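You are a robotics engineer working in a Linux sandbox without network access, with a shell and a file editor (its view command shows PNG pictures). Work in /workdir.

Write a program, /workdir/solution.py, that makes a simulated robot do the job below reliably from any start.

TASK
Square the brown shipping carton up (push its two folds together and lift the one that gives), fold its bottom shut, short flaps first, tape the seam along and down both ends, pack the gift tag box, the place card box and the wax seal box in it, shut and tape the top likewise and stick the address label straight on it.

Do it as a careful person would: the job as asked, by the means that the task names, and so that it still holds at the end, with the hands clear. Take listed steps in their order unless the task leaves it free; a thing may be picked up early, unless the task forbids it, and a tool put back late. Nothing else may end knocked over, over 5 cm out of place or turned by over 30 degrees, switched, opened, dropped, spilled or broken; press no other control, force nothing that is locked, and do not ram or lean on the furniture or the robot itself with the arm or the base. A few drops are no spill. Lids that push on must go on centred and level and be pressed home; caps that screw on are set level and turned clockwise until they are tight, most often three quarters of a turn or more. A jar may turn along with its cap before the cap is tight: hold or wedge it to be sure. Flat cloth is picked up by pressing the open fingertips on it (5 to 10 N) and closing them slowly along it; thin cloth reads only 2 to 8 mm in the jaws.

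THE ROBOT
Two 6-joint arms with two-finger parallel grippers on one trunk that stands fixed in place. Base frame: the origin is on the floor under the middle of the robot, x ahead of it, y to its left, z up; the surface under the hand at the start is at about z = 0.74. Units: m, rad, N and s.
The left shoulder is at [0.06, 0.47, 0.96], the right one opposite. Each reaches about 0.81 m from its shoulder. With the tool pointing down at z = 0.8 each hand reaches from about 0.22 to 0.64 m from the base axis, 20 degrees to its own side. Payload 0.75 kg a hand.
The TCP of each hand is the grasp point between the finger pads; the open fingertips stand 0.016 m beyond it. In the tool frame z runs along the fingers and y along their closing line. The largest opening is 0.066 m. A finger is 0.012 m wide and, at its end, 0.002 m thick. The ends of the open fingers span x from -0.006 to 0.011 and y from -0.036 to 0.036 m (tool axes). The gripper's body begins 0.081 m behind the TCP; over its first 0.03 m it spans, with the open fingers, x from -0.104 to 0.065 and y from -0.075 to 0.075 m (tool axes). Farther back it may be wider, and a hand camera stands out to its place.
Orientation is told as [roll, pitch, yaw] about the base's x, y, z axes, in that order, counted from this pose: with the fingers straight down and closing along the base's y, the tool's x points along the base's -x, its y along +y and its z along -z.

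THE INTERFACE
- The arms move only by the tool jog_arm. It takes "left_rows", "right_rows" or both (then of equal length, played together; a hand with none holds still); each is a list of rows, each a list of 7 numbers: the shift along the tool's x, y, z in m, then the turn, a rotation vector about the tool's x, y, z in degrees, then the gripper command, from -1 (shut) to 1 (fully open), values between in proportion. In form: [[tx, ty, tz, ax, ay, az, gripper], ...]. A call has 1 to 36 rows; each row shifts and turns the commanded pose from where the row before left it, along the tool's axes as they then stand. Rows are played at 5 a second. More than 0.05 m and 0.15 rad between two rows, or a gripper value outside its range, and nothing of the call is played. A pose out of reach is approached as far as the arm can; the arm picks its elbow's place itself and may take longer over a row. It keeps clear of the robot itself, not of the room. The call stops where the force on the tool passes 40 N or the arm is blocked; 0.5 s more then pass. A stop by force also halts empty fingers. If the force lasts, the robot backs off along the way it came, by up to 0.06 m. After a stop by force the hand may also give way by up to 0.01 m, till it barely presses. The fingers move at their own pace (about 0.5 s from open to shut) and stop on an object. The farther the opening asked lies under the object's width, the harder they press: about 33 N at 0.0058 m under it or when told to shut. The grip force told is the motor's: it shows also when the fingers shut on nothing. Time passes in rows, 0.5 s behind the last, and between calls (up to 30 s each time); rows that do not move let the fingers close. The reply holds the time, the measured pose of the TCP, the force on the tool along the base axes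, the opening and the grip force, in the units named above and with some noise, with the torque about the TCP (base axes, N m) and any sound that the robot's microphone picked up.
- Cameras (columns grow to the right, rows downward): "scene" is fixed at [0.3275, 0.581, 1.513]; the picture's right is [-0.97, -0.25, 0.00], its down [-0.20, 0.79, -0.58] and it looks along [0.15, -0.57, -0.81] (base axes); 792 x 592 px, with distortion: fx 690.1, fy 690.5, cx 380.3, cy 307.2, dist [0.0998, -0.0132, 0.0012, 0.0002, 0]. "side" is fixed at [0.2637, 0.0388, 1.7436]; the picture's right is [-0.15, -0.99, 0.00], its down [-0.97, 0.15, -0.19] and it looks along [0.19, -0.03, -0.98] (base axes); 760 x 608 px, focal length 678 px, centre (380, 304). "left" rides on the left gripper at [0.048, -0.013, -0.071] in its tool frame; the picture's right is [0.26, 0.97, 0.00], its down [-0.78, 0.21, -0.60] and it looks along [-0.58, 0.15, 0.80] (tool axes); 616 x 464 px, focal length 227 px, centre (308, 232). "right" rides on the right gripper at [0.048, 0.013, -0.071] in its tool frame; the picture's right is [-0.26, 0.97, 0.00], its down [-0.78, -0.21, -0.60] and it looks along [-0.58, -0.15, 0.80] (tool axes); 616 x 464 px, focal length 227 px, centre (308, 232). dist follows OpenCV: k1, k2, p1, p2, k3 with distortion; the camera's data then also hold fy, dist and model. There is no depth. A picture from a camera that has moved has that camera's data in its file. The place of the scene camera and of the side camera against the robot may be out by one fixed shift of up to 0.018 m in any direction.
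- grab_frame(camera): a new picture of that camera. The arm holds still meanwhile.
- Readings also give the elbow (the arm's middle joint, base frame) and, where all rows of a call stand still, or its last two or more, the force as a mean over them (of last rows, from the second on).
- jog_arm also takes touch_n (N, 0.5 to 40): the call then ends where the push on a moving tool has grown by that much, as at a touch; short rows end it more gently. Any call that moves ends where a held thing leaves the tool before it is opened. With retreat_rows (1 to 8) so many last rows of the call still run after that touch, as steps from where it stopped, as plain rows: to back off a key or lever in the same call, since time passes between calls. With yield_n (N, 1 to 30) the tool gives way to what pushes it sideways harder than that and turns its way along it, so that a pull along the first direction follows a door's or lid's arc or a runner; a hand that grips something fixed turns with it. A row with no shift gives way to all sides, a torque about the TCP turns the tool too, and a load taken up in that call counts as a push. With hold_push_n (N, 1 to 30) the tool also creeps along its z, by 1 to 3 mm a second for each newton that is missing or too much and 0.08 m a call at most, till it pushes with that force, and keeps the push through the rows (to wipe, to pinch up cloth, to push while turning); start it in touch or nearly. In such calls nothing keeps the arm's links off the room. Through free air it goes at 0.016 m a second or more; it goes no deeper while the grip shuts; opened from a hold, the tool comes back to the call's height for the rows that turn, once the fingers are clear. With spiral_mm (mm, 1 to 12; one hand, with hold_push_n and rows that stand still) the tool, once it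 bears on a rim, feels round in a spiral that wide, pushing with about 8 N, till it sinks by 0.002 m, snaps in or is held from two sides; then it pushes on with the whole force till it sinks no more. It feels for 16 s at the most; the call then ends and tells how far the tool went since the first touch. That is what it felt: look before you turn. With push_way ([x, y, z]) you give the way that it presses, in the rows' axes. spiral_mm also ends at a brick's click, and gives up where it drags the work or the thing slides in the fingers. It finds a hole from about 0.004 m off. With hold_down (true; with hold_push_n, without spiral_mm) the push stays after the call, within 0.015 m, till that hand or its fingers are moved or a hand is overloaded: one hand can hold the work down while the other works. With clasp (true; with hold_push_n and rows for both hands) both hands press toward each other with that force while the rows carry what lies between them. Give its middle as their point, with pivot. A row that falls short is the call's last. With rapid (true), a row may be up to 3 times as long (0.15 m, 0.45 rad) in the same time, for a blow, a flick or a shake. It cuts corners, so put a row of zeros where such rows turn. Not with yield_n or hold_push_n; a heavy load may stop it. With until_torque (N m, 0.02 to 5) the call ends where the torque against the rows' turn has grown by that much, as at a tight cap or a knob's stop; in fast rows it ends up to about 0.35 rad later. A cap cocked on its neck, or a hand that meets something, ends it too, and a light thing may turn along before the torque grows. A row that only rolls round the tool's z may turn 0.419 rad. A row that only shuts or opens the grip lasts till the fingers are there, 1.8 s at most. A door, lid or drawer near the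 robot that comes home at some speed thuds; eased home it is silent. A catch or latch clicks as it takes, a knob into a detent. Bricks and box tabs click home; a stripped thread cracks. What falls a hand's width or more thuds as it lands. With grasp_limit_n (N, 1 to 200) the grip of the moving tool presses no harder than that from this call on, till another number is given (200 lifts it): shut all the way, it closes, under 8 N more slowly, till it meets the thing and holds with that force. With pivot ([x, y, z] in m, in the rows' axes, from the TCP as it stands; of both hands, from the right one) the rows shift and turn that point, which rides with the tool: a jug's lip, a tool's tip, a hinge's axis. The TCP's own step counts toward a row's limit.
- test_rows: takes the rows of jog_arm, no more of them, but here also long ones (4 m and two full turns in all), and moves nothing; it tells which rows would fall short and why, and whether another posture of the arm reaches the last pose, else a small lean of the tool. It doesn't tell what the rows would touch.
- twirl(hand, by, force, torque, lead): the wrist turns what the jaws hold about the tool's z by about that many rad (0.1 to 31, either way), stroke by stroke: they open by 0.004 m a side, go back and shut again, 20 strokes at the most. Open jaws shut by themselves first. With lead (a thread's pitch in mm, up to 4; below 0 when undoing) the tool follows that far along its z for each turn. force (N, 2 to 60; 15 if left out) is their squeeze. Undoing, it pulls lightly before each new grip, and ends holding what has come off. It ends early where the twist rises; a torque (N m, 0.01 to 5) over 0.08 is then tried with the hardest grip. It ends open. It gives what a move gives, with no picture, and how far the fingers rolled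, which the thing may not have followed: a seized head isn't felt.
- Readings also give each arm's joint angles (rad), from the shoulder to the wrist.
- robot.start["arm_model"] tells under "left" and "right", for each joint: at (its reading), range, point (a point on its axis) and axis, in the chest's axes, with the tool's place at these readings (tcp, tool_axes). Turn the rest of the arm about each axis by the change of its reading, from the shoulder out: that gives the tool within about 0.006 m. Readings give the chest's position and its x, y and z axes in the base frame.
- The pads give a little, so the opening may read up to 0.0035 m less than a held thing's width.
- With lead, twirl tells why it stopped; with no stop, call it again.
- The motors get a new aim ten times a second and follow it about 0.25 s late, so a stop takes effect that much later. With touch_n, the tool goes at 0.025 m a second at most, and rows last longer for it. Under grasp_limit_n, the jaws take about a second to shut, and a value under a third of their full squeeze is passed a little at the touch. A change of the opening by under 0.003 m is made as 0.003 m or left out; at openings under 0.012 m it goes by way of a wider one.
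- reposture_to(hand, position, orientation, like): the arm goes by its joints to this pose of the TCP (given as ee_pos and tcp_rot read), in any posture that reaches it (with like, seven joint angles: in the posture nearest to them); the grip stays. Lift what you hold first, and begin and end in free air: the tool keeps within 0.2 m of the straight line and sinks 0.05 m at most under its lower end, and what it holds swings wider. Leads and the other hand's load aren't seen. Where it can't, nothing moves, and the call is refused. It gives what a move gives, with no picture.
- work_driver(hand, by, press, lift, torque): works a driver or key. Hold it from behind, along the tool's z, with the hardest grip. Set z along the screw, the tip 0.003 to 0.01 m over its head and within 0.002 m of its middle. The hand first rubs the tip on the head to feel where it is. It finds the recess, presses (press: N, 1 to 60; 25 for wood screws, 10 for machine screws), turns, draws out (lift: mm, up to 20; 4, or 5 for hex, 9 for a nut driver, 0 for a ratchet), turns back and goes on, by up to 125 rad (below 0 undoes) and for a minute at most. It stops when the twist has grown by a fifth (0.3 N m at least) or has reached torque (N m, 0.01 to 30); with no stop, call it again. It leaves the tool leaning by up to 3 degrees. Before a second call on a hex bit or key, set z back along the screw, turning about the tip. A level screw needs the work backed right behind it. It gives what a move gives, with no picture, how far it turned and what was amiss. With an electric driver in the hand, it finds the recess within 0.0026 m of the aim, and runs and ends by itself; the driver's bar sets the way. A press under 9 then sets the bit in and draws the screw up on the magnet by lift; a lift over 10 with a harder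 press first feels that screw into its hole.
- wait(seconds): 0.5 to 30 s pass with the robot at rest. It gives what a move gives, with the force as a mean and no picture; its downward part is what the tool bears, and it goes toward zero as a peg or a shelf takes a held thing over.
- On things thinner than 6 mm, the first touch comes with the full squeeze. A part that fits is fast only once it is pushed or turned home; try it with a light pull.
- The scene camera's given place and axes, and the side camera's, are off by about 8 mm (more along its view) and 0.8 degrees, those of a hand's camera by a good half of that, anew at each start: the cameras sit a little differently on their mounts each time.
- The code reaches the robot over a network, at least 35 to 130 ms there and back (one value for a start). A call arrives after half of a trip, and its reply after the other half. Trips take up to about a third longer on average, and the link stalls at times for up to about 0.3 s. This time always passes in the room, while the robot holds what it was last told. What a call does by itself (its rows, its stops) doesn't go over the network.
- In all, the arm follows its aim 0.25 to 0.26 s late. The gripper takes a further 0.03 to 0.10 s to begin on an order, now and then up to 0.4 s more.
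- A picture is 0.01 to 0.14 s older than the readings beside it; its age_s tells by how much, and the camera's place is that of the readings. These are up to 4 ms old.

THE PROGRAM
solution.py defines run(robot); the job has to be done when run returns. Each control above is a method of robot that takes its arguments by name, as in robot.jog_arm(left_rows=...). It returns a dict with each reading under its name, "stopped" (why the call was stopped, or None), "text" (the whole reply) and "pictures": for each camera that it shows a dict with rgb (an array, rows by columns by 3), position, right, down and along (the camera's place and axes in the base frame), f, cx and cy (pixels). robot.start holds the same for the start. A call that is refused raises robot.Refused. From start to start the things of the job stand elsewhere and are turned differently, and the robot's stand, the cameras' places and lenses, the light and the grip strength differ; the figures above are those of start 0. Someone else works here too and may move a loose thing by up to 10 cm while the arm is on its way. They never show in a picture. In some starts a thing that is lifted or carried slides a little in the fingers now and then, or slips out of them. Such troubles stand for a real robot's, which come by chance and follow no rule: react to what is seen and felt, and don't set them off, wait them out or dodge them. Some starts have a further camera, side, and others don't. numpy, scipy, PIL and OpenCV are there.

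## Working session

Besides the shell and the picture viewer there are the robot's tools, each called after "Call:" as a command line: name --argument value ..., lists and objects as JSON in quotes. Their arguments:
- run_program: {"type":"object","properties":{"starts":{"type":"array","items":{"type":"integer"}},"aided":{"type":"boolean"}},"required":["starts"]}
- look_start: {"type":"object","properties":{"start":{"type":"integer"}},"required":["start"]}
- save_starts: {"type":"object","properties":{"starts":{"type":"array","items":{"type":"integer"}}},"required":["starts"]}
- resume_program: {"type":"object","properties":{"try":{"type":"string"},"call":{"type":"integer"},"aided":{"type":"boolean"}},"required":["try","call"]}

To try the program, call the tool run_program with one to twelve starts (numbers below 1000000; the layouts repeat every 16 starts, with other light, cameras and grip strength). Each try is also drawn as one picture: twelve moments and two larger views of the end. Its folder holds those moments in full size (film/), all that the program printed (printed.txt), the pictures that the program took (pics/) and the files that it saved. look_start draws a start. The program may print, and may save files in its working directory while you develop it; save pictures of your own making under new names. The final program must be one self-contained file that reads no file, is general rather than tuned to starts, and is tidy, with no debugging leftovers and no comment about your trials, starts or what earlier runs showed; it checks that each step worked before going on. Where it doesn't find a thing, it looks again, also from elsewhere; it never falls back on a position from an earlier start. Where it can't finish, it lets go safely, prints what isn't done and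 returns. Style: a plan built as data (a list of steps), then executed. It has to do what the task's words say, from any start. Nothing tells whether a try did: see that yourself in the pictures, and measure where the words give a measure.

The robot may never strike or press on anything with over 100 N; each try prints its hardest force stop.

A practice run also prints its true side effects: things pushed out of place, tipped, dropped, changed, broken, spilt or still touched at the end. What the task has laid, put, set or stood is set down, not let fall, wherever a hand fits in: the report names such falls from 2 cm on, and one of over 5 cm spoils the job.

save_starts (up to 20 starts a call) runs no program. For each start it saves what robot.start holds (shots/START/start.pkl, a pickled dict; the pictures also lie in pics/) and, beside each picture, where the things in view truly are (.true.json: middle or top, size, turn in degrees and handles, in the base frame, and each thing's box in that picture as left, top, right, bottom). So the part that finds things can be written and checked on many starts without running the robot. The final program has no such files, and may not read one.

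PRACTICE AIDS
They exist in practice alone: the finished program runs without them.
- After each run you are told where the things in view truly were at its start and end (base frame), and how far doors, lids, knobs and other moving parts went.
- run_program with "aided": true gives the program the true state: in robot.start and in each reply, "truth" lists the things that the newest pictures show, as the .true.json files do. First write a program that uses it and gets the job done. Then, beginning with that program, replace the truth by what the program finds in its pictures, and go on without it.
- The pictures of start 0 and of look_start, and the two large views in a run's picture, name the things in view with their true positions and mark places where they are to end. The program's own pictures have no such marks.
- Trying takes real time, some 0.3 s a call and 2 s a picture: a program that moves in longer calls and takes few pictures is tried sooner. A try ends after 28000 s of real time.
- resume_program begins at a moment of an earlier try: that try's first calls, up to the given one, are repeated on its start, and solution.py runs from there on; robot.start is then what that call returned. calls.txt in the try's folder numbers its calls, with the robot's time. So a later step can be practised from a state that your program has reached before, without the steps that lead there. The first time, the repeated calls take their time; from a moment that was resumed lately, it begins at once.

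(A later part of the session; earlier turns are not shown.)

Call:
run_program --starts '[216,224,225,226,227,228,229,230,231,232,233,234]'

```text
start 216: the program ran to its end; ended at 820 s after 543 calls; force stops 0; side effects: none; picture: runs/105_start216/film.png
truly, at the start (base frame, m): brown shipping carton middle [0.422, -0.043, 0.742], turned -82.0 degrees; gift tag box middle [0.448, -0.432, 0.764], turned -111.0 degrees; brown shipping carton inside top [0.383, -0.049, 0.818], turned -82.0 degrees; place card box middle [0.387, -0.563, 0.763], turned -111.0 degrees; wax seal box middle [0.343, -0.469, 0.766], turned -111.0 degrees; address label middle [0.301, 0.236, 0.815], turned -111.0 degrees; brown shipping carton left bottom flap middle [0.339, -0.024, 0.748], turned to 0.0 degrees (shut 90.0, open 0.0); brown shipping carton front bottom flap middle [0.339, -0.055, 0.742], turned to 0.0 degrees (shut 90.0, open 0.0); brown shipping carton left wall middle [0.418, -0.013, 0.748], turned to 2.0 degrees (shut 90.0, open 0.0); order board middle [0.393, -0.491, 0.744], turned -111.0 degrees; brown shipping carton right bottom flap middle [0.368, -0.232, 0.744], turned to -0.0 degrees (shut 90.0, open 0.0); label feeder middle [0.343, 0.22, 0.777], turned -111.0 degrees; brown shipping carton back bottom flap middle [0.36, -0.203, 0.751], turned to 0.0 degrees (shut 90.0, open 0.0); brown shipping carton left top flap middle [0.497, -0.002, 0.748], turned to 0.0 degrees (shut 90.0, open 0.0); brown shipping carton front top flap middle [0.505, -0.032, 0.742], turned to 0.0 degrees (shut 90.0, open 0.0); brown shipping carton back wall middle [0.443, -0.192, 0.751], turned to 178.0 degrees (shut 90.0, open 0.0)
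truly, at the end (base frame, m): brown shipping carton middle [0.49, -0.003, 0.787], turned -81.0 degrees; address label middle [0.374, -0.024, 0.835], turned -171.0 degrees; label feeder middle [0.343, 0.22, 0.777], turned -111.0 degrees; order board middle [0.393, -0.491, 0.744], turned -111.0 degrees
truly, parts that move: brown shipping carton left bottom flap turns from 90 (shut) to 0 (open) degrees: 0 at the start, 0 to 102.5 on the way, 89.7 at the end; brown shipping carton front bottom flap turns from 90 (shut) to 0 (open) degrees: 0 at the start, -0.6 to 90.2 on the way, 90 at the end; brown shipping carton left wall turns from 90 (shut) to 0 (open) degrees: 2 at the start, 2 to 135 on the way, 92.4 at the end; brown shipping carton right bottom flap turns from 90 (shut) to 0 (open) degrees: -0 at the start, -0 to 97.6 on the way, 89.7 at the end; brown shipping carton back bottom flap turns from 90 (shut) to 0 (open) degrees: 0 at the start, -6.9 to 90.1 on the way, 90 at the end; brown shipping carton left top flap turns from 90 (shut) to 0 (open) degrees: 0 at the start, 0 to 95.3 on the way, 89.8 at the end; brown shipping carton front top flap turns from 90 (shut) to 0 (open) degrees: 0 at the start, -0.8 to 90.1 on the way, 90 at the end; brown shipping carton back wall turns from 90 (shut) to 0 (open) degrees: 178 at the start, 45 to 178 on the way, 87.6 at the end
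The job is done.

start 224: the program ran to its end; ended at 780 s after 520 calls; force stops 0; side effects: none; picture: runs/105_start224/film.png
truly, at the start (base frame, m): gift tag box middle [0.472, -0.373, 0.764], turned 73.0 degrees; brown shipping carton inside top [0.4, 0.073, 0.818], turned -69.0 degrees; place card box middle [0.523, -0.237, 0.763], turned 73.0 degrees; wax seal box middle [0.574, -0.328, 0.766], turned 73.0 degrees; address label middle [0.373, 0.365, 0.815], turned -90.0 degrees; brown shipping carton left bottom flap middle [0.351, 0.086, 0.748], turned to 0.0 degrees (shut 90.0, open 0.0); brown shipping carton back bottom flap middle [0.413, -0.083, 0.751], turned to 0.0 degrees (shut 90.0, open 0.0); brown shipping carton front bottom flap middle [0.358, 0.057, 0.742], turned to 0.0 degrees (shut 90.0, open 0.0); brown shipping carton left wall middle [0.426, 0.116, 0.748], turned to 2.0 degrees (shut 90.0, open 0.0); brown shipping carton right bottom flap middle [0.428, -0.109, 0.744], turned to -0.0 degrees (shut 90.0, open 0.0); brown shipping carton left top flap middle [0.5, 0.145, 0.748], turned to 0.0 degrees (shut 90.0, open 0.0); brown shipping carton back wall middle [0.491, -0.052, 0.751], turned to 178.0 degrees (shut 90.0, open 0.0); brown shipping carton right wall middle [0.502, -0.08, 0.744], turned to 2.0 degrees (shut 90.0, open 0.0); brown shipping carton front top flap middle [0.515, 0.118, 0.742], turned to 0.0 degrees (shut 90.0, open 0.0); label feeder middle [0.418, 0.366, 0.777], turned -90.0 degrees; brown shipping carton back top flap middle [0.569, -0.022, 0.751], turned to 0.0 degrees (shut 90.0, open 0.0)
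truly, at the end (base frame, m): brown shipping carton middle [0.5, 0.067, 0.787], turned -69.0 degrees; address label middle [0.392, 0.023, 0.835], turned -159.0 degrees; label feeder middle [0.418, 0.366, 0.777], turned -90.0 degrees
truly, parts that move: brown shipping carton left bottom flap turns from 90 (shut) to 0 (open) degrees: 0 at the start, 0 to 100.4 on the way, 89.7 at the end; brown shipping carton back bottom flap turns from 90 (shut) to 0 (open) degrees: 0 at the start, -0.4 to 90.1 on the way, 90 at the end; brown shipping carton front bottom flap turns from 90 (shut) to 0 (open) degrees: 0 at the start, 0 to 90.1 on the way, 90 at the end; brown shipping carton left wall turns from 90 (shut) to 0 (open) degrees: 2 at the start, 2 to 135 on the way, 92.4 at the end; brown shipping carton right bottom flap turns from 90 (shut) to 0 (open) degrees: -0 at the start, -0 to 100.4 on the way, 89.7 at the end; brown shipping carton left top flap turns from 90 (shut) to 0 (open) degrees: 0 at the start, 0 to 100.5 on the way, 89.7 at the end; brown shipping carton back wall turns from 90 (shut) to 0 (open) degrees: 178 at the start, 45 to 178 on the way, 87.6 at the end; brown shipping carton right wall turns from 90 (shut) to 0 (open) degrees: 2 at the start, 2 to 135 on the way, 92.4 at the end
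The job is done.

start 225: the program ran to its end; ended at 1026 s after 679 calls; force stops 0; side effects: none; picture: runs/105_start225/film.png
truly, at the start (base frame, m): gift tag box middle [0.638, -0.346, 0.764], turned 154.0 degrees; brown shipping carton inside top [0.504, 0.2, 0.818], turned -104.0 degrees; place card box middle [0.513, -0.273, 0.763], turned 154.0 degrees; wax seal box middle [0.61, -0.237, 0.766], turned 154.0 degrees; address label middle [0.449, 0.466, 0.815], turned -76.0 degrees; brown shipping carton left bottom flap middle [0.472, 0.239, 0.748], turned to 0.0 degrees (shut 90.0, open 0.0); brown shipping carton front bottom flap middle [0.461, 0.21, 0.742], turned to 0.0 degrees (shut 90.0, open 0.0); brown shipping carton left wall middle [0.55, 0.219, 0.748], turned to 2.0 degrees (shut 90.0, open 0.0); brown shipping carton right bottom flap middle [0.421, 0.035, 0.744], turned to -0.0 degrees (shut 90.0, open 0.0); label feeder middle [0.492, 0.478, 0.777], turned -76.0 degrees; brown shipping carton back bottom flap middle [0.425, 0.065, 0.751], turned to 0.0 degrees (shut 90.0, open 0.0); brown shipping carton right wall middle [0.499, 0.015, 0.744], turned to 2.0 degrees (shut 90.0, open 0.0); brown shipping carton left top flap middle [0.627, 0.2, 0.748], turned to 0.0 degrees (shut 90.0, open 0.0); brown shipping carton back wall middle [0.506, 0.044, 0.751], turned to 178.0 degrees (shut 90.0, open 0.0); brown shipping carton front top flap middle [0.624, 0.17, 0.742], turned to 0.0 degrees (shut 90.0, open 0.0); brown shipping carton right top flap middle [0.576, -0.004, 0.744], turned to -0.0 degrees (shut 90.0, open 0.0)
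truly, at the end (base frame, m): brown shipping carton middle [0.54, 0.084, 0.787], turned -67.0 degrees; address label middle [0.437, 0.037, 0.835], turned -156.0 degrees; label feeder middle [0.492, 0.478, 0.777], turned -76.0 degrees
truly, parts that move: brown shipping carton left bottom flap turns from 90 (shut) to 0 (open) degrees: 0 at the start, 0 to 102.6 on the way, 89.7 at the end; brown shipping carton front bottom flap turns from 90 (shut) to 0 (open) degrees: 0 at the start, 0 to 90.3 on the way, 90 at the end; brown shipping carton left wall turns from 90 (shut) to 0 (open) degrees: 2 at the start, 2 to 135 on the way, 89.7 at the end; brown shipping carton right bottom flap turns from 90 (shut) to 0 (open) degrees: -0 at the start, -0 to 99.8 on the way, 89.7 at the end; brown shipping carton back bottom flap turns from 90 (shut) to 0 (open) degrees: 0 at the start, -7.7 to 90.1 on the way, 90 at the end; brown shipping carton right wall turns from 90 (shut) to 0 (open) degrees: 2 at the start, 2 to 135 on the way, 89.7 at the end; brown shipping carton left top flap turns from 90 (shut) to 0 (open) degrees: 0 at the start, 0 to 103.6 on the way, 89.9 at the end; brown shipping carton back wall turns from 90 (shut) to 0 (open) degrees: 178 at the start, 45 to 178 on the way, 90.3 at the end
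Trying to tape the bottom: the tape does not run along the seam and down both ends
The job is done.

start 226: the program ran to its end; ended at 896 s after 626 calls; force stops 0; side effects: none; picture: runs/105_start226/film.png
truly, at the start (base frame, m): gift tag box middle [0.522, -0.24, 0.764], turned -111.0 degrees; brown shipping carton inside top [0.456, 0.135, 0.818], turned -82.0 degrees; place card box middle [0.461, -0.372, 0.763], turned -111.0 degrees; wax seal box middle [0.416, -0.278, 0.766], turned -111.0 degrees; address label middle [0.436, 0.332, 0.815], turned -79.0 degrees; brown shipping carton left bottom flap middle [0.411, 0.16, 0.748], turned to 0.0 degrees (shut 90.0, open 0.0); brown shipping carton front bottom flap middle [0.412, 0.129, 0.742], turned to 0.0 degrees (shut 90.0, open 0.0); brown shipping carton left wall middle [0.491, 0.171, 0.748], turned to 2.0 degrees (shut 90.0, open 0.0); label feeder middle [0.48, 0.341, 0.777], turned -79.0 degrees; brown shipping carton back bottom flap middle [0.432, -0.019, 0.751], turned to 0.0 degrees (shut 90.0, open 0.0); brown shipping carton left top flap middle [0.57, 0.181, 0.748], turned to 0.0 degrees (shut 90.0, open 0.0); brown shipping carton right bottom flap middle [0.44, -0.049, 0.744], turned to -0.0 degrees (shut 90.0, open 0.0); brown shipping carton front top flap middle [0.578, 0.152, 0.742], turned to 0.0 degrees (shut 90.0, open 0.0); brown shipping carton back wall middle [0.515, -0.008, 0.751], turned to 178.0 degrees (shut 90.0, open 0.0); brown shipping carton right wall middle [0.519, -0.038, 0.744], turned to 2.0 degrees (shut 90.0, open 0.0); order board middle [0.467, -0.299, 0.744], turned -111.0 degrees
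truly, at the end (base frame, m): brown shipping carton middle [0.496, 0.074, 0.787], turned -69.0 degrees; address label middle [0.39, 0.028, 0.835], turned -159.0 degrees; label feeder middle [0.48, 0.341, 0.777], turned -79.0 degrees; brown shipping carton left top flap middle [0.399, 0.111, 0.829], turned to 89.9 degrees (shut 90.0, open 0.0)
truly, parts that move: brown shipping carton left bottom flap turns from 90 (shut) to 0 (open) degrees: 0 at the start, 0 to 101.2 on the way, 89.7 at the end; brown shipping carton front bottom flap turns from 90 (shut) to 0 (open) degrees: 0 at the start, -1 to 90.3 on the way, 90 at the end; brown shipping carton left wall turns from 90 (shut) to 0 (open) degrees: 2 at the start, 2 to 135 on the way, 89.9 at the end; brown shipping carton back bottom flap turns from 90 (shut) to 0 (open) degrees: 0 at the start, -2.2 to 90.3 on the way, 90 at the end; brown shipping carton left top flap turns from 90 (shut) to 0 (open) degrees: 0 at the start, -1 to 100.6 on the way, 89.9 at the end; brown shipping carton right bottom flap turns from 90 (shut) to 0 (open) degrees: -0 at the start, -0 to 99.7 on the way, 89.7 at the end; brown shipping carton front top flap turns from 90 (shut) to 0 (open) degrees: 0 at the start, -1.2 to 90.3 on the way, 90.2 at the end; brown shipping carton back wall turns from 90 (shut) to 0 (open) degrees: 178 at the start, 45 to 178 on the way, 90.1 at the end
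Trying to tape the bottom: a move was cut short: stopped in row 11 (left hand): the held thing left the tool; the commanded pose is now the measured one
Trying to tape the top: a move was cut short: stopped in row 6 (left hand): the held thing left the tool; the commanded pose is now the measured one
The job is done.

start 227: the program ran to its end; ended at 797 s after 564 calls; force stops 0; side effects: none; picture: runs/105_start227/film.png
truly, at the start (base frame, m): brown shipping carton middle [0.442, 0.044, 0.742], turned -81.0 degrees; gift tag box middle [0.426, -0.323, 0.764], turned 15.0 degrees; brown shipping carton inside top [0.402, 0.038, 0.818], turned -81.0 degrees; place card box middle [0.569, -0.295, 0.763], turned 15.0 degrees; wax seal box middle [0.519, -0.386, 0.766], turned 15.0 degrees; address label middle [0.328, 0.32, 0.815], turned -80.0 degrees; brown shipping carton back bottom flap middle [0.383, -0.118, 0.751], turned to 0.0 degrees (shut 90.0, open 0.0); brown shipping carton back wall middle [0.465, -0.104, 0.751], turned to 178.0 degrees (shut 90.0, open 0.0); brown shipping carton back top flap middle [0.548, -0.091, 0.751], turned to 0.0 degrees (shut 90.0, open 0.0); order board middle [0.507, -0.332, 0.744], turned 15.0 degrees; brown shipping carton front bottom flap middle [0.359, 0.03, 0.742], turned to 0.0 degrees (shut 90.0, open 0.0); brown shipping carton left bottom flap middle [0.358, 0.061, 0.748], turned to 0.0 degrees (shut 90.0, open 0.0); brown shipping carton left wall middle [0.437, 0.074, 0.748], turned to 2.0 degrees (shut 90.0, open 0.0); brown shipping carton front top flap middle [0.524, 0.057, 0.742], turned to 0.0 degrees (shut 90.0, open 0.0); brown shipping carton left top flap middle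 [0.516, 0.086, 0.748], turned to 0.0 degrees (shut 90.0, open 0.0); label feeder middle [0.372, 0.328, 0.777], turned -80.0 degrees
truly, at the end (base frame, m): brown shipping carton middle [0.521, 0.054, 0.787], turned -70.0 degrees; address label middle [0.412, 0.012, 0.835], turned -160.0 degrees; label feeder middle [0.372, 0.328, 0.777], turned -80.0 degrees
truly, parts that move: brown shipping carton back bottom flap turns from 90 (shut) to 0 (open) degrees: 0 at the start, -0.8 to 90.3 on the way, 90 at the end; brown shipping carton back wall turns from 90 (shut) to 0 (open) degrees: 178 at the start, 45 to 178 on the way, 87.7 at the end; brown shipping carton back top flap turns from 90 (shut) to 0 (open) degrees: 0 at the start, -0.5 to 90.3 on the way, 90.2 at the end; brown shipping carton front bottom flap turns from 90 (shut) to 0 (open) degrees: 0 at the start, -0.9 to 90.3 on the way, 90 at the end; brown shipping carton left bottom flap turns from 90 (shut) to 0 (open) degrees: 0 at the start, 0 to 101.2 on the way, 89.7 at the end; brown shipping carton left wall turns from 90 (shut) to 0 (open) degrees: 2 at the start, 2 to 135 on the way, 92.3 at the end; brown shipping carton front top flap turns from 90 (shut) to 0 (open) degrees: 0 at the start, -1.6 to 90.3 on the way, 90.2 at the end; brown shipping carton left top flap turns from 90 (shut) to 0 (open) degrees: 0 at the start, 0 to 102.1 on the way, 89.9 at the end
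Trying to pack the gift tag box: the gift tag box is not where it was
The job is done.

start 228: the program ran to its end; ended at 813 s after 543 calls; force stops 0; side effects: none; picture: runs/105_start228/film.png
truly, at the start (base frame, m): brown shipping carton middle [0.412, 0.145, 0.742], turned -94.0 degrees; gift tag box middle [0.369, -0.226, 0.764], turned -39.0 degrees; brown shipping carton inside top [0.372, 0.148, 0.818], turned -94.0 degrees; place card box middle [0.475, -0.326, 0.763], turned -39.0 degrees; wax seal box middle [0.371, -0.338, 0.766], turned -39.0 degrees; address label middle [0.302, 0.427, 0.815], turned -94.0 degrees; brown shipping carton left wall middle [0.414, 0.175, 0.748], turned to 2.0 degrees (shut 90.0, open 0.0); brown shipping carton left bottom flap middle [0.334, 0.181, 0.748], turned to 0.0 degrees (shut 90.0, open 0.0); brown shipping carton front bottom flap middle [0.328, 0.151, 0.742], turned to 0.0 degrees (shut 90.0, open 0.0); brown shipping carton back bottom flap middle [0.318, 0.001, 0.751], turned to 0.0 degrees (shut 90.0, open 0.0); brown shipping carton back wall middle [0.402, -0.004, 0.751], turned to 178.0 degrees (shut 90.0, open 0.0); brown shipping carton left top flap middle [0.494, 0.17, 0.748], turned to 0.0 degrees (shut 90.0, open 0.0); brown shipping carton front top flap middle [0.496, 0.14, 0.742], turned to 0.0 degrees (shut 90.0, open 0.0); brown shipping carton back top flap middle [0.486, -0.01, 0.751], turned to 0.0 degrees (shut 90.0, open 0.0); order board middle [0.408, -0.297, 0.744], turned -39.0 degrees; label feeder middle [0.347, 0.424, 0.777], turned -94.0 degrees
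truly, at the end (base frame, m): brown shipping carton middle [0.494, 0.092, 0.787], turned -70.0 degrees; address label middle [0.385, 0.052, 0.835], turned -160.0 degrees; label feeder middle [0.347, 0.424, 0.777], turned -94.0 degrees; order board middle [0.408, -0.297, 0.744], turned -39.0 degrees; brown shipping carton left top flap middle [0.399, 0.13, 0.829], turned to 89.9 degrees (shut 90.0, open 0.0); brown shipping carton left wall middle [0.385, 0.166, 0.787], turned to 89.8 degrees (shut 90.0, open 0.0); red tape gun middle [0.517, 0.451, 0.769], turned -88.0 degrees
truly, parts that move: brown shipping carton left wall turns from 90 (shut) to 0 (open) degrees: 2 at the start, 2 to 135 on the way, 89.8 at the end; brown shipping carton left bottom flap turns from 90 (shut) to 0 (open) degrees: 0 at the start, 0 to 100.7 on the way, 89.7 at the end; brown shipping carton front bottom flap turns from 90 (shut) to 0 (open) degrees: 0 at the start, -0.2 to 90.3 on the way, 90 at the end; brown shipping carton back bottom flap turns from 90 (shut) to 0 (open) degrees: 0 at the start, -1.6 to 90.3 on the way, 90 at the end; brown shipping carton back wall turns from 90 (shut) to 0 (open) degrees: 178 at the start, 45 to 178 on the way, 90.2 at the end; brown shipping carton left top flap turns from 90 (shut) to 0 (open) degrees: 0 at the start, 0 to 100.8 on the way, 89.9 at the end; brown shipping carton front top flap turns from 90 (shut) to 0 (open) degrees: 0 at the start, -2.1 to 90.1 on the way, 90 at the end; brown shipping carton back top flap turns from 90 (shut) to 0 (open) degrees: 0 at the start, -0.2 to 90.3 on the way, 90.2 at the end
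The job is done.

start 229: the program ran to its end; ended at 779 s after 526 calls; force stops 0; side effects: none; picture: runs/105_start229/film.png
truly, at the start (base frame, m): brown shipping carton middle [0.411, 0.087, 0.742], turned -103.0 degrees; gift tag box middle [0.392, -0.282, 0.764], turned -17.0 degrees; brown shipping carton inside top [0.372, 0.096, 0.818], turned -103.0 degrees; place card box middle [0.528, -0.334, 0.763], turned -17.0 degrees; wax seal box middle [0.437, -0.384, 0.766], turned -17.0 degrees; address label middle [0.297, 0.334, 0.815], turned -73.0 degrees; brown shipping carton left bottom flap middle [0.34, 0.134, 0.748], turned to 0.0 degrees (shut 90.0, open 0.0); brown shipping carton front bottom flap middle [0.329, 0.106, 0.742], turned to 0.0 degrees (shut 90.0, open 0.0); brown shipping carton left wall middle [0.418, 0.116, 0.748], turned to 2.0 degrees (shut 90.0, open 0.0); brown shipping carton back bottom flap middle [0.296, -0.04, 0.751], turned to 0.0 degrees (shut 90.0, open 0.0); brown shipping carton left top flap middle [0.496, 0.099, 0.748], turned to 0.0 degrees (shut 90.0, open 0.0); brown shipping carton back wall middle [0.378, -0.059, 0.751], turned to 178.0 degrees (shut 90.0, open 0.0); brown shipping carton front top flap middle [0.493, 0.068, 0.742], turned to 0.0 degrees (shut 90.0, open 0.0); brown shipping carton back top flap middle [0.459, -0.078, 0.751], turned to 0.0 degrees (shut 90.0, open 0.0); label feeder middle [0.34, 0.347, 0.777], turned -73.0 degrees; order board middle [0.455, -0.332, 0.744], turned -17.0 degrees
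truly, at the end (base frame, m): brown shipping carton middle [0.511, 0.07, 0.787], turned -71.0 degrees; address label middle [0.399, 0.034, 0.835], turned -162.0 degrees; label feeder middle [0.34, 0.347, 0.777], turned -73.0 degrees; order board middle [0.455, -0.332, 0.744], turned -17.0 degrees; red tape gun middle [0.531, 0.43, 0.769], turned -93.0 degrees
truly, parts that move: brown shipping carton left bottom flap turns from 90 (shut) to 0 (open) degrees: 0 at the start, 0 to 100.3 on the way, 89.7 at the end; brown shipping carton front bottom flap turns from 90 (shut) to 0 (open) degrees: 0 at the start, -0.5 to 90.3 on the way, 90 at the end; brown shipping carton left wall turns from 90 (shut) to 0 (open) degrees: 2 at the start, 2 to 135 on the way, 91.5 at the end; brown shipping carton back bottom flap turns from 90 (shut) to 0 (open) degrees: 0 at the start, -0.4 to 90.3 on the way, 90 at the end; brown shipping carton left top flap turns from 90 (shut) to 0 (open) degrees: 0 at the start, 0 to 101.3 on the way, 89.8 at the end; brown shipping carton back wall turns from 90 (shut) to 0 (open) degrees: 178 at the start, 45 to 178 on the way, 88.5 at the end; brown shipping carton front top flap turns from 90 (shut) to 0 (open) degrees: 0 at the start, -1.5 to 90.2 on the way, 90.1 at the end; brown shipping carton back top flap turns from 90 (shut) to 0 (open) degrees: 0 at the start, -0.1 to 90.2 on the way, 90.1 at the end
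The job is done.

start 230: the program ran to its end; ended at 783 s after 522 calls; force stops 0; side effects: none; picture: runs/105_start230/film.png
truly, at the start (base frame, m): gift tag box middle [0.516, -0.454, 0.764], turned -141.0 degrees; brown shipping carton inside top [0.398, 0.014, 0.818], turned -95.0 degrees; place card box middle [0.397, -0.537, 0.763], turned -141.0 degrees; wax seal box middle [0.406, -0.433, 0.766], turned -141.0 degrees; address label middle [0.307, 0.278, 0.815], turned -118.0 degrees; brown shipping carton left bottom flap middle [0.36, 0.047, 0.748], turned to 0.0 degrees (shut 90.0, open 0.0); brown shipping carton front bottom flap middle [0.354, 0.017, 0.742], turned to 0.0 degrees (shut 90.0, open 0.0); brown shipping carton left wall middle [0.44, 0.04, 0.748], turned to 2.0 degrees (shut 90.0, open 0.0); brown shipping carton right bottom flap middle [0.343, -0.162, 0.744], turned to -0.0 degrees (shut 90.0, open 0.0); brown shipping carton back bottom flap middle [0.341, -0.132, 0.751], turned to 0.0 degrees (shut 90.0, open 0.0); brown shipping carton right wall middle [0.422, -0.169, 0.744], turned to 2.0 degrees (shut 90.0, open 0.0); brown shipping carton back wall middle [0.425, -0.139, 0.751], turned to 178.0 degrees (shut 90.0, open 0.0); brown shipping carton left top flap middle [0.52, 0.033, 0.748], turned to 0.0 degrees (shut 90.0, open 0.0); label feeder middle [0.347, 0.257, 0.777], turned -118.0 degrees; brown shipping carton front top flap middle [0.521, 0.003, 0.742], turned to 0.0 degrees (shut 90.0, open 0.0); brown shipping carton right top flap middle [0.502, -0.176, 0.744], turned to -0.0 degrees (shut 90.0, open 0.0)
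truly, at the end (base frame, m): brown shipping carton middle [0.499, -0.006, 0.787], turned -84.0 degrees; address label middle [0.384, -0.017, 0.835], turned -173.0 degrees; label feeder middle [0.346, 0.257, 0.777], turned -118.0 degrees; order board middle [0.439, -0.477, 0.744], turned -141.0 degrees
truly, parts that move: brown shipping carton left bottom flap turns from 90 (shut) to 0 (open) degrees: 0 at the start, 0 to 99.7 on the way, 89.7 at the end; brown shipping carton front bottom flap turns from 90 (shut) to 0 (open) degrees: 0 at the start, 0 to 90.3 on the way, 90 at the end; brown shipping carton left wall turns from 90 (shut) to 0 (open) degrees: 2 at the start, 2 to 135 on the way, 90.7 at the end; brown shipping carton right bottom flap turns from 90 (shut) to 0 (open) degrees: -0 at the start, -0 to 101.7 on the way, 89.7 at the end; brown shipping carton back bottom flap turns from 90 (shut) to 0 (open) degrees: 0 at the start, -0.2 to 90.3 on the way, 90 at the end; brown shipping carton right wall turns from 90 (shut) to 0 (open) degrees: 2 at the start, 2 to 135 on the way, 90.7 at the end; brown shipping carton back wall turns from 90 (shut) to 0 (open) degrees: 178 at the start, 45 to 178 on the way, 89.3 at the end; brown shipping carton left top flap turns from 90 (shut) to 0 (open) degrees: 0 at the start, 0 to 97.6 on the way, 89.9 at the end
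The job is done.

start 231: the program ran to its end; ended at 275 s after 206 calls; force stops 0; side effects: none; picture: runs/105_start231/film.png
truly, at the start (base frame, m): gift tag box middle [0.436, -0.429, 0.764], turned 69.0 degrees; brown shipping carton inside top [0.418, 0.089, 0.818], turned -97.0 degrees; place card box middle [0.498, -0.298, 0.763], turned 69.0 degrees; wax seal box middle [0.541, -0.392, 0.766], turned 69.0 degrees; address label middle [0.325, 0.343, 0.815], turned -81.0 degrees; brown shipping carton left bottom flap middle [0.382, 0.124, 0.748], turned to 0.0 degrees (shut 90.0, open 0.0); brown shipping carton front bottom flap middle [0.375, 0.095, 0.742], turned to 0.0 degrees (shut 90.0, open 0.0); brown shipping carton left wall middle [0.461, 0.114, 0.748], turned to 2.0 degrees (shut 90.0, open 0.0); brown shipping carton left top flap middle [0.541, 0.105, 0.748], turned to 0.0 degrees (shut 90.0, open 0.0); brown shipping carton front top flap middle [0.541, 0.075, 0.742], turned to 0.0 degrees (shut 90.0, open 0.0); order board middle [0.491, -0.37, 0.744], turned 69.0 degrees; label feeder middle [0.369, 0.35, 0.777], turned -81.0 degrees; brown shipping carton back bottom flap middle [0.357, -0.054, 0.751], turned to 0.0 degrees (shut 90.0, open 0.0); brown shipping carton right wall middle [0.436, -0.094, 0.744], turned to 2.0 degrees (shut 90.0, open 0.0); brown shipping carton right bottom flap middle [0.357, -0.085, 0.744], turned to -0.0 degrees (shut 90.0, open 0.0); brown shipping carton back wall middle [0.44, -0.064, 0.751], turned to 178.0 degrees (shut 90.0, open 0.0)
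truly, at the end (base frame, m): brown shipping carton middle [0.311, -0.01, 0.861], turned -13.0 degrees; gift tag box middle [0.436, -0.429, 0.764], turned 69.0 degrees; brown shipping carton inside top [0.328, 0.064, 0.901], turned -13.0 degrees; place card box middle [0.498, -0.298, 0.763], turned 69.0 degrees; wax seal box middle [0.541, -0.392, 0.766], turned 69.0 degrees; address label middle [0.325, 0.343, 0.815], turned -81.0 degrees; label feeder middle [0.369, 0.35, 0.777], turned -81.0 degrees; brown shipping carton back bottom flap middle [0.421, 0.097, 0.945], turned to -0.9 degrees (shut 90.0, open 0.0); brown shipping carton left bottom flap middle [0.264, 0.066, 0.941], turned to 4.0 degrees (shut 90.0, open 0.0); brown shipping carton back wall middle [0.421, 0.097, 0.861], turned to 123.5 degrees (shut 90.0, open 0.0); brown shipping carton left wall middle [0.262, 0.068, 0.861], turned to 56.5 degrees (shut 90.0, open 0.0); brown shipping carton front bottom flap middle [0.311, -0.011, 0.945], turned to -1.1 degrees (shut 90.0, open 0.0); order board middle [0.491, -0.37, 0.744], turned 69.0 degrees
truly, parts that move: brown shipping carton left bottom flap turns from 90 (shut) to 0 (open) degrees: 0 at the start, -0.5 to 15.5 on the way, 4 at the end; brown shipping carton front bottom flap turns from 90 (shut) to 0 (open) degrees: 0 at the start, -3.1 to 1.1 on the way, -1.1 at the end; brown shipping carton left wall turns from 90 (shut) to 0 (open) degrees: 2 at the start, 2 to 135 on the way, 56.5 at the end; brown shipping carton left top flap turns from 90 (shut) to 0 (open) degrees: 0 at the start, 0 to 0 on the way, 0 at the end; brown shipping carton front top flap turns from 90 (shut) to 0 (open) degrees: 0 at the start, -1 to 1.4 on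 the way, -0.8 at the end; brown shipping carton back bottom flap turns from 90 (shut) to 0 (open) degrees: 0 at the start, -9.9 to 0.9 on the way, -0.9 at the end; brown shipping carton right wall turns from 90 (shut) to 0 (open) degrees: 2 at the start, 2 to 135 on the way, 56.5 at the end; brown shipping carton right bottom flap turns from 90 (shut) to 0 (open) degrees: -0 at the start, -0 to 3.1 on the way, 1.5 at the end
Trying to fold the bottom's short flaps: the short flaps have not stayed folded
Trying to fold the bottom's short flaps: the short flaps have not stayed folded
Trying to fold the bottom's short flaps: the work is out of reach
Trying to fold the bottom's short flaps: the work is out of reach
Not done: fold the bottom's short flaps; fold the bottom's long flaps; tape the bottom; tip the carton over; stand it upright; pack the gift tag box; pack the place card box; make room between them; pack the wax seal box; fold the top's short flaps; fold the top's long flaps; tape the top; take the address label; stick the label on; see that the label lies straight.

start 232: the program ran to its end; ended at 766 s after 520 calls; force stops 0; side effects: none; picture: runs/105_start232/film.png
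truly, at the start (base frame, m): gift tag box middle [0.448, -0.432, 0.764], turned -111.0 degrees; brown shipping carton inside top [0.383, -0.049, 0.818], turned -82.0 degrees; place card box middle [0.387, -0.563, 0.763], turned -111.0 degrees; wax seal box middle [0.343, -0.469, 0.766], turned -111.0 degrees; address label middle [0.301, 0.236, 0.815], turned -111.0 degrees; brown shipping carton left bottom flap middle [0.339, -0.024, 0.748], turned to 0.0 degrees (shut 90.0, open 0.0); brown shipping carton front bottom flap middle [0.339, -0.055, 0.742], turned to 0.0 degrees (shut 90.0, open 0.0); brown shipping carton left wall middle [0.418, -0.013, 0.748], turned to 2.0 degrees (shut 90.0, open 0.0); brown shipping carton back bottom flap middle [0.36, -0.203, 0.751], turned to 0.0 degrees (shut 90.0, open 0.0); brown shipping carton left top flap middle [0.497, -0.002, 0.748], turned to 0.0 degrees (shut 90.0, open 0.0); label feeder middle [0.343, 0.22, 0.777], turned -111.0 degrees; brown shipping carton front top flap middle [0.505, -0.032, 0.742], turned to 0.0 degrees (shut 90.0, open 0.0); brown shipping carton back wall middle [0.443, -0.192, 0.751], turned to 178.0 degrees (shut 90.0, open 0.0); brown shipping carton right bottom flap middle [0.368, -0.232, 0.744], turned to -0.0 degrees (shut 90.0, open 0.0); order board middle [0.393, -0.491, 0.744], turned -111.0 degrees; brown shipping carton right wall middle [0.447, -0.222, 0.744], turned to 2.0 degrees (shut 90.0, open 0.0)
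truly, at the end (base frame, m): brown shipping carton middle [0.491, -0.003, 0.787], turned -80.0 degrees; address label middle [0.376, -0.025, 0.835], turned -170.0 degrees; order board middle [0.393, -0.491, 0.744], turned -111.0 degrees; label feeder middle [0.343, 0.22, 0.777], turned -111.0 degrees
truly, parts that move: brown shipping carton left bottom flap turns from 90 (shut) to 0 (open) degrees: 0 at the start, 0 to 101.3 on the way, 89.7 at the end; brown shipping carton front bottom flap turns from 90 (shut) to 0 (open) degrees: 0 at the start, -1.5 to 90.1 on the way, 90 at the end; brown shipping carton left wall turns from 90 (shut) to 0 (open) degrees: 2 at the start, 2 to 135 on the way, 92.4 at the end; brown shipping carton back bottom flap turns from 90 (shut) to 0 (open) degrees: 0 at the start, -0.7 to 90.1 on the way, 90 at the end; brown shipping carton left top flap turns from 90 (shut) to 0 (open) degrees: 0 at the start, 0 to 95.4 on the way, 89.8 at the end; brown shipping carton front top flap turns from 90 (shut) to 0 (open) degrees: 0 at the start, -1.5 to 90.2 on the way, 90.1 at the end; brown shipping carton back wall turns from 90 (shut) to 0 (open) degrees: 178 at the start, 45 to 178 on the way, 87.6 at the end; brown shipping carton right bottom flap turns from 90 (shut) to 0 (open) degrees: -0 at the start, -0 to 99.8 on the way, 89.7 at the end
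The job is done.

start 233: the program ran to its end; ended at 812 s after 586 calls; force stops 0; side effects: none; picture: runs/105_start233/film.png
truly, at the start (base frame, m): gift tag box middle [0.462, -0.337, 0.764], turned -104.0 degrees; brown shipping carton inside top [0.356, -0.006, 0.818], turned -60.0 degrees; place card box middle [0.417, -0.475, 0.763], turned -104.0 degrees; wax seal box middle [0.362, -0.386, 0.766], turned -104.0 degrees; address label middle [0.322, 0.249, 0.815], turned -100.0 degrees; brown shipping carton left wall middle [0.375, 0.04, 0.748], turned to 2.0 degrees (shut 90.0, open 0.0); brown shipping carton left bottom flap middle [0.306, -0.001, 0.748], turned to 0.0 degrees (shut 90.0, open 0.0); brown shipping carton front bottom flap middle [0.318, -0.029, 0.742], turned to 0.0 degrees (shut 90.0, open 0.0); brown shipping carton left top flap middle [0.444, 0.08, 0.748], turned to 0.0 degrees (shut 90.0, open 0.0); brown shipping carton front top flap middle [0.462, 0.056, 0.742], turned to 0.0 degrees (shut 90.0, open 0.0); brown shipping carton back wall middle [0.466, -0.115, 0.751], turned to 178.0 degrees (shut 90.0, open 0.0); brown shipping carton back bottom flap middle [0.394, -0.158, 0.751], turned to 0.0 degrees (shut 90.0, open 0.0); order board middle [0.415, -0.402, 0.744], turned -104.0 degrees; label feeder middle [0.366, 0.241, 0.777], turned -100.0 degrees; brown shipping carton back top flap middle [0.538, -0.073, 0.751], turned to 0.0 degrees (shut 90.0, open 0.0); brown shipping carton right bottom flap middle [0.412, -0.182, 0.744], turned to -0.0 degrees (shut 90.0, open 0.0)
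truly, at the end (base frame, m): brown shipping carton middle [0.484, 0.002, 0.787], turned -79.0 degrees; address label middle [0.367, -0.023, 0.835], turned -169.0 degrees; label feeder middle [0.366, 0.241, 0.777], turned -100.0 degrees; order board middle [0.415, -0.402, 0.744], turned -104.0 degrees
truly, parts that move: brown shipping carton left wall turns from 90 (shut) to 0 (open) degrees: 2 at the start, 2 to 135 on the way, 89.9 at the end; brown shipping carton left bottom flap turns from 90 (shut) to 0 (open) degrees: 0 at the start, 0 to 99.4 on the way, 89.7 at the end; brown shipping carton front bottom flap turns from 90 (shut) to 0 (open) degrees: 0 at the start, -0.7 to 90.3 on the way, 90 at the end; brown shipping carton left top flap turns from 90 (shut) to 0 (open) degrees: 0 at the start, 0 to 100.9 on the way, 89.7 at the end; brown shipping carton front top flap turns from 90 (shut) to 0 (open) degrees: 0 at the start, -3.3 to 90 on the way, 89.9 at the end; brown shipping carton back wall turns from 90 (shut) to 0 (open) degrees: 178 at the start, 45 to 178 on the way, 90.1 at the end; brown shipping carton back bottom flap turns from 90 (shut) to 0 (open) degrees: 0 at the start, -1.7 to 90.3 on the way, 90 at the end; brown shipping carton back top flap turns from 90 (shut) to 0 (open) degrees: 0 at the start, 0 to 90.3 on the way, 90 at the end
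Trying to tape the bottom: the tape gun is not where it was
The job is done.

start 234: the program ran to its end; ended at 795 s after 524 calls; force stops 0; side effects: none; picture: runs/105_start234/film.png
truly, at the start (base frame, m): brown shipping carton middle [0.459, 0.08, 0.742], turned -95.0 degrees; gift tag box middle [0.386, -0.402, 0.764], turned 53.0 degrees; brown shipping carton inside top [0.42, 0.084, 0.818], turned -95.0 degrees; place card box middle [0.481, -0.292, 0.763], turned 53.0 degrees; wax seal box middle [0.497, -0.395, 0.766], turned 53.0 degrees; address label middle [0.323, 0.289, 0.815], turned -94.0 degrees; brown shipping carton right bottom flap middle [0.365, -0.092, 0.744], turned to -0.0 degrees (shut 90.0, open 0.0); brown shipping carton back bottom flap middle [0.363, -0.062, 0.751], turned to 0.0 degrees (shut 90.0, open 0.0); order board middle [0.455, -0.36, 0.744], turned 53.0 degrees; brown shipping carton back wall middle [0.447, -0.069, 0.751], turned to 178.0 degrees (shut 90.0, open 0.0); brown shipping carton left bottom flap middle [0.382, 0.117, 0.748], turned to 0.0 degrees (shut 90.0, open 0.0); brown shipping carton front bottom flap middle [0.376, 0.087, 0.742], turned to 0.0 degrees (shut 90.0, open 0.0); brown shipping carton back top flap middle [0.531, -0.076, 0.751], turned to 0.0 degrees (shut 90.0, open 0.0); label feeder middle [0.368, 0.286, 0.777], turned -94.0 degrees; brown shipping carton left wall middle [0.462, 0.11, 0.748], turned to 2.0 degrees (shut 90.0, open 0.0); brown shipping carton left top flap middle [0.542, 0.104, 0.748], turned to 0.0 degrees (shut 90.0, open 0.0)
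truly, at the end (base frame, m): brown shipping carton middle [0.502, 0.059, 0.787], turned -71.0 degrees; address label middle [0.394, 0.016, 0.836], turned -160.0 degrees; label feeder middle [0.368, 0.286, 0.777], turned -94.0 degrees; order board middle [0.455, -0.36, 0.744], turned 53.0 degrees
truly, parts that move: brown shipping carton right bottom flap turns from 90 (shut) to 0 (open) degrees: -0 at the start, -0 to 100.9 on the way, 89.7 at the end; brown shipping carton back bottom flap turns from 90 (shut) to 0 (open) degrees: 0 at the start, -7.4 to 90.3 on the way, 90 at the end; brown shipping carton back wall turns from 90 (shut) to 0 (open) degrees: 178 at the start, 45 to 178 on the way, 90.9 at the end; brown shipping carton left bottom flap turns from 90 (shut) to 0 (open) degrees: 0 at the start, 0 to 100.6 on the way, 89.7 at the end; brown shipping carton front bottom flap turns from 90 (shut) to 0 (open) degrees: 0 at the start, -0.4 to 90.3 on the way, 90 at the end; brown shipping carton back top flap turns from 90 (shut) to 0 (open) degrees: 0 at the start, -0.1 to 90.3 on the way, 90.3 at the end; brown shipping carton left wall turns from 90 (shut) to 0 (open) degrees: 2 at the start, 2 to 135 on the way, 89.1 at the end; brown shipping carton left top flap turns from 90 (shut) to 0 (open) degrees: 0 at the start, 0 to 101.1 on the way, 89.9 at the end
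The job is done.
```

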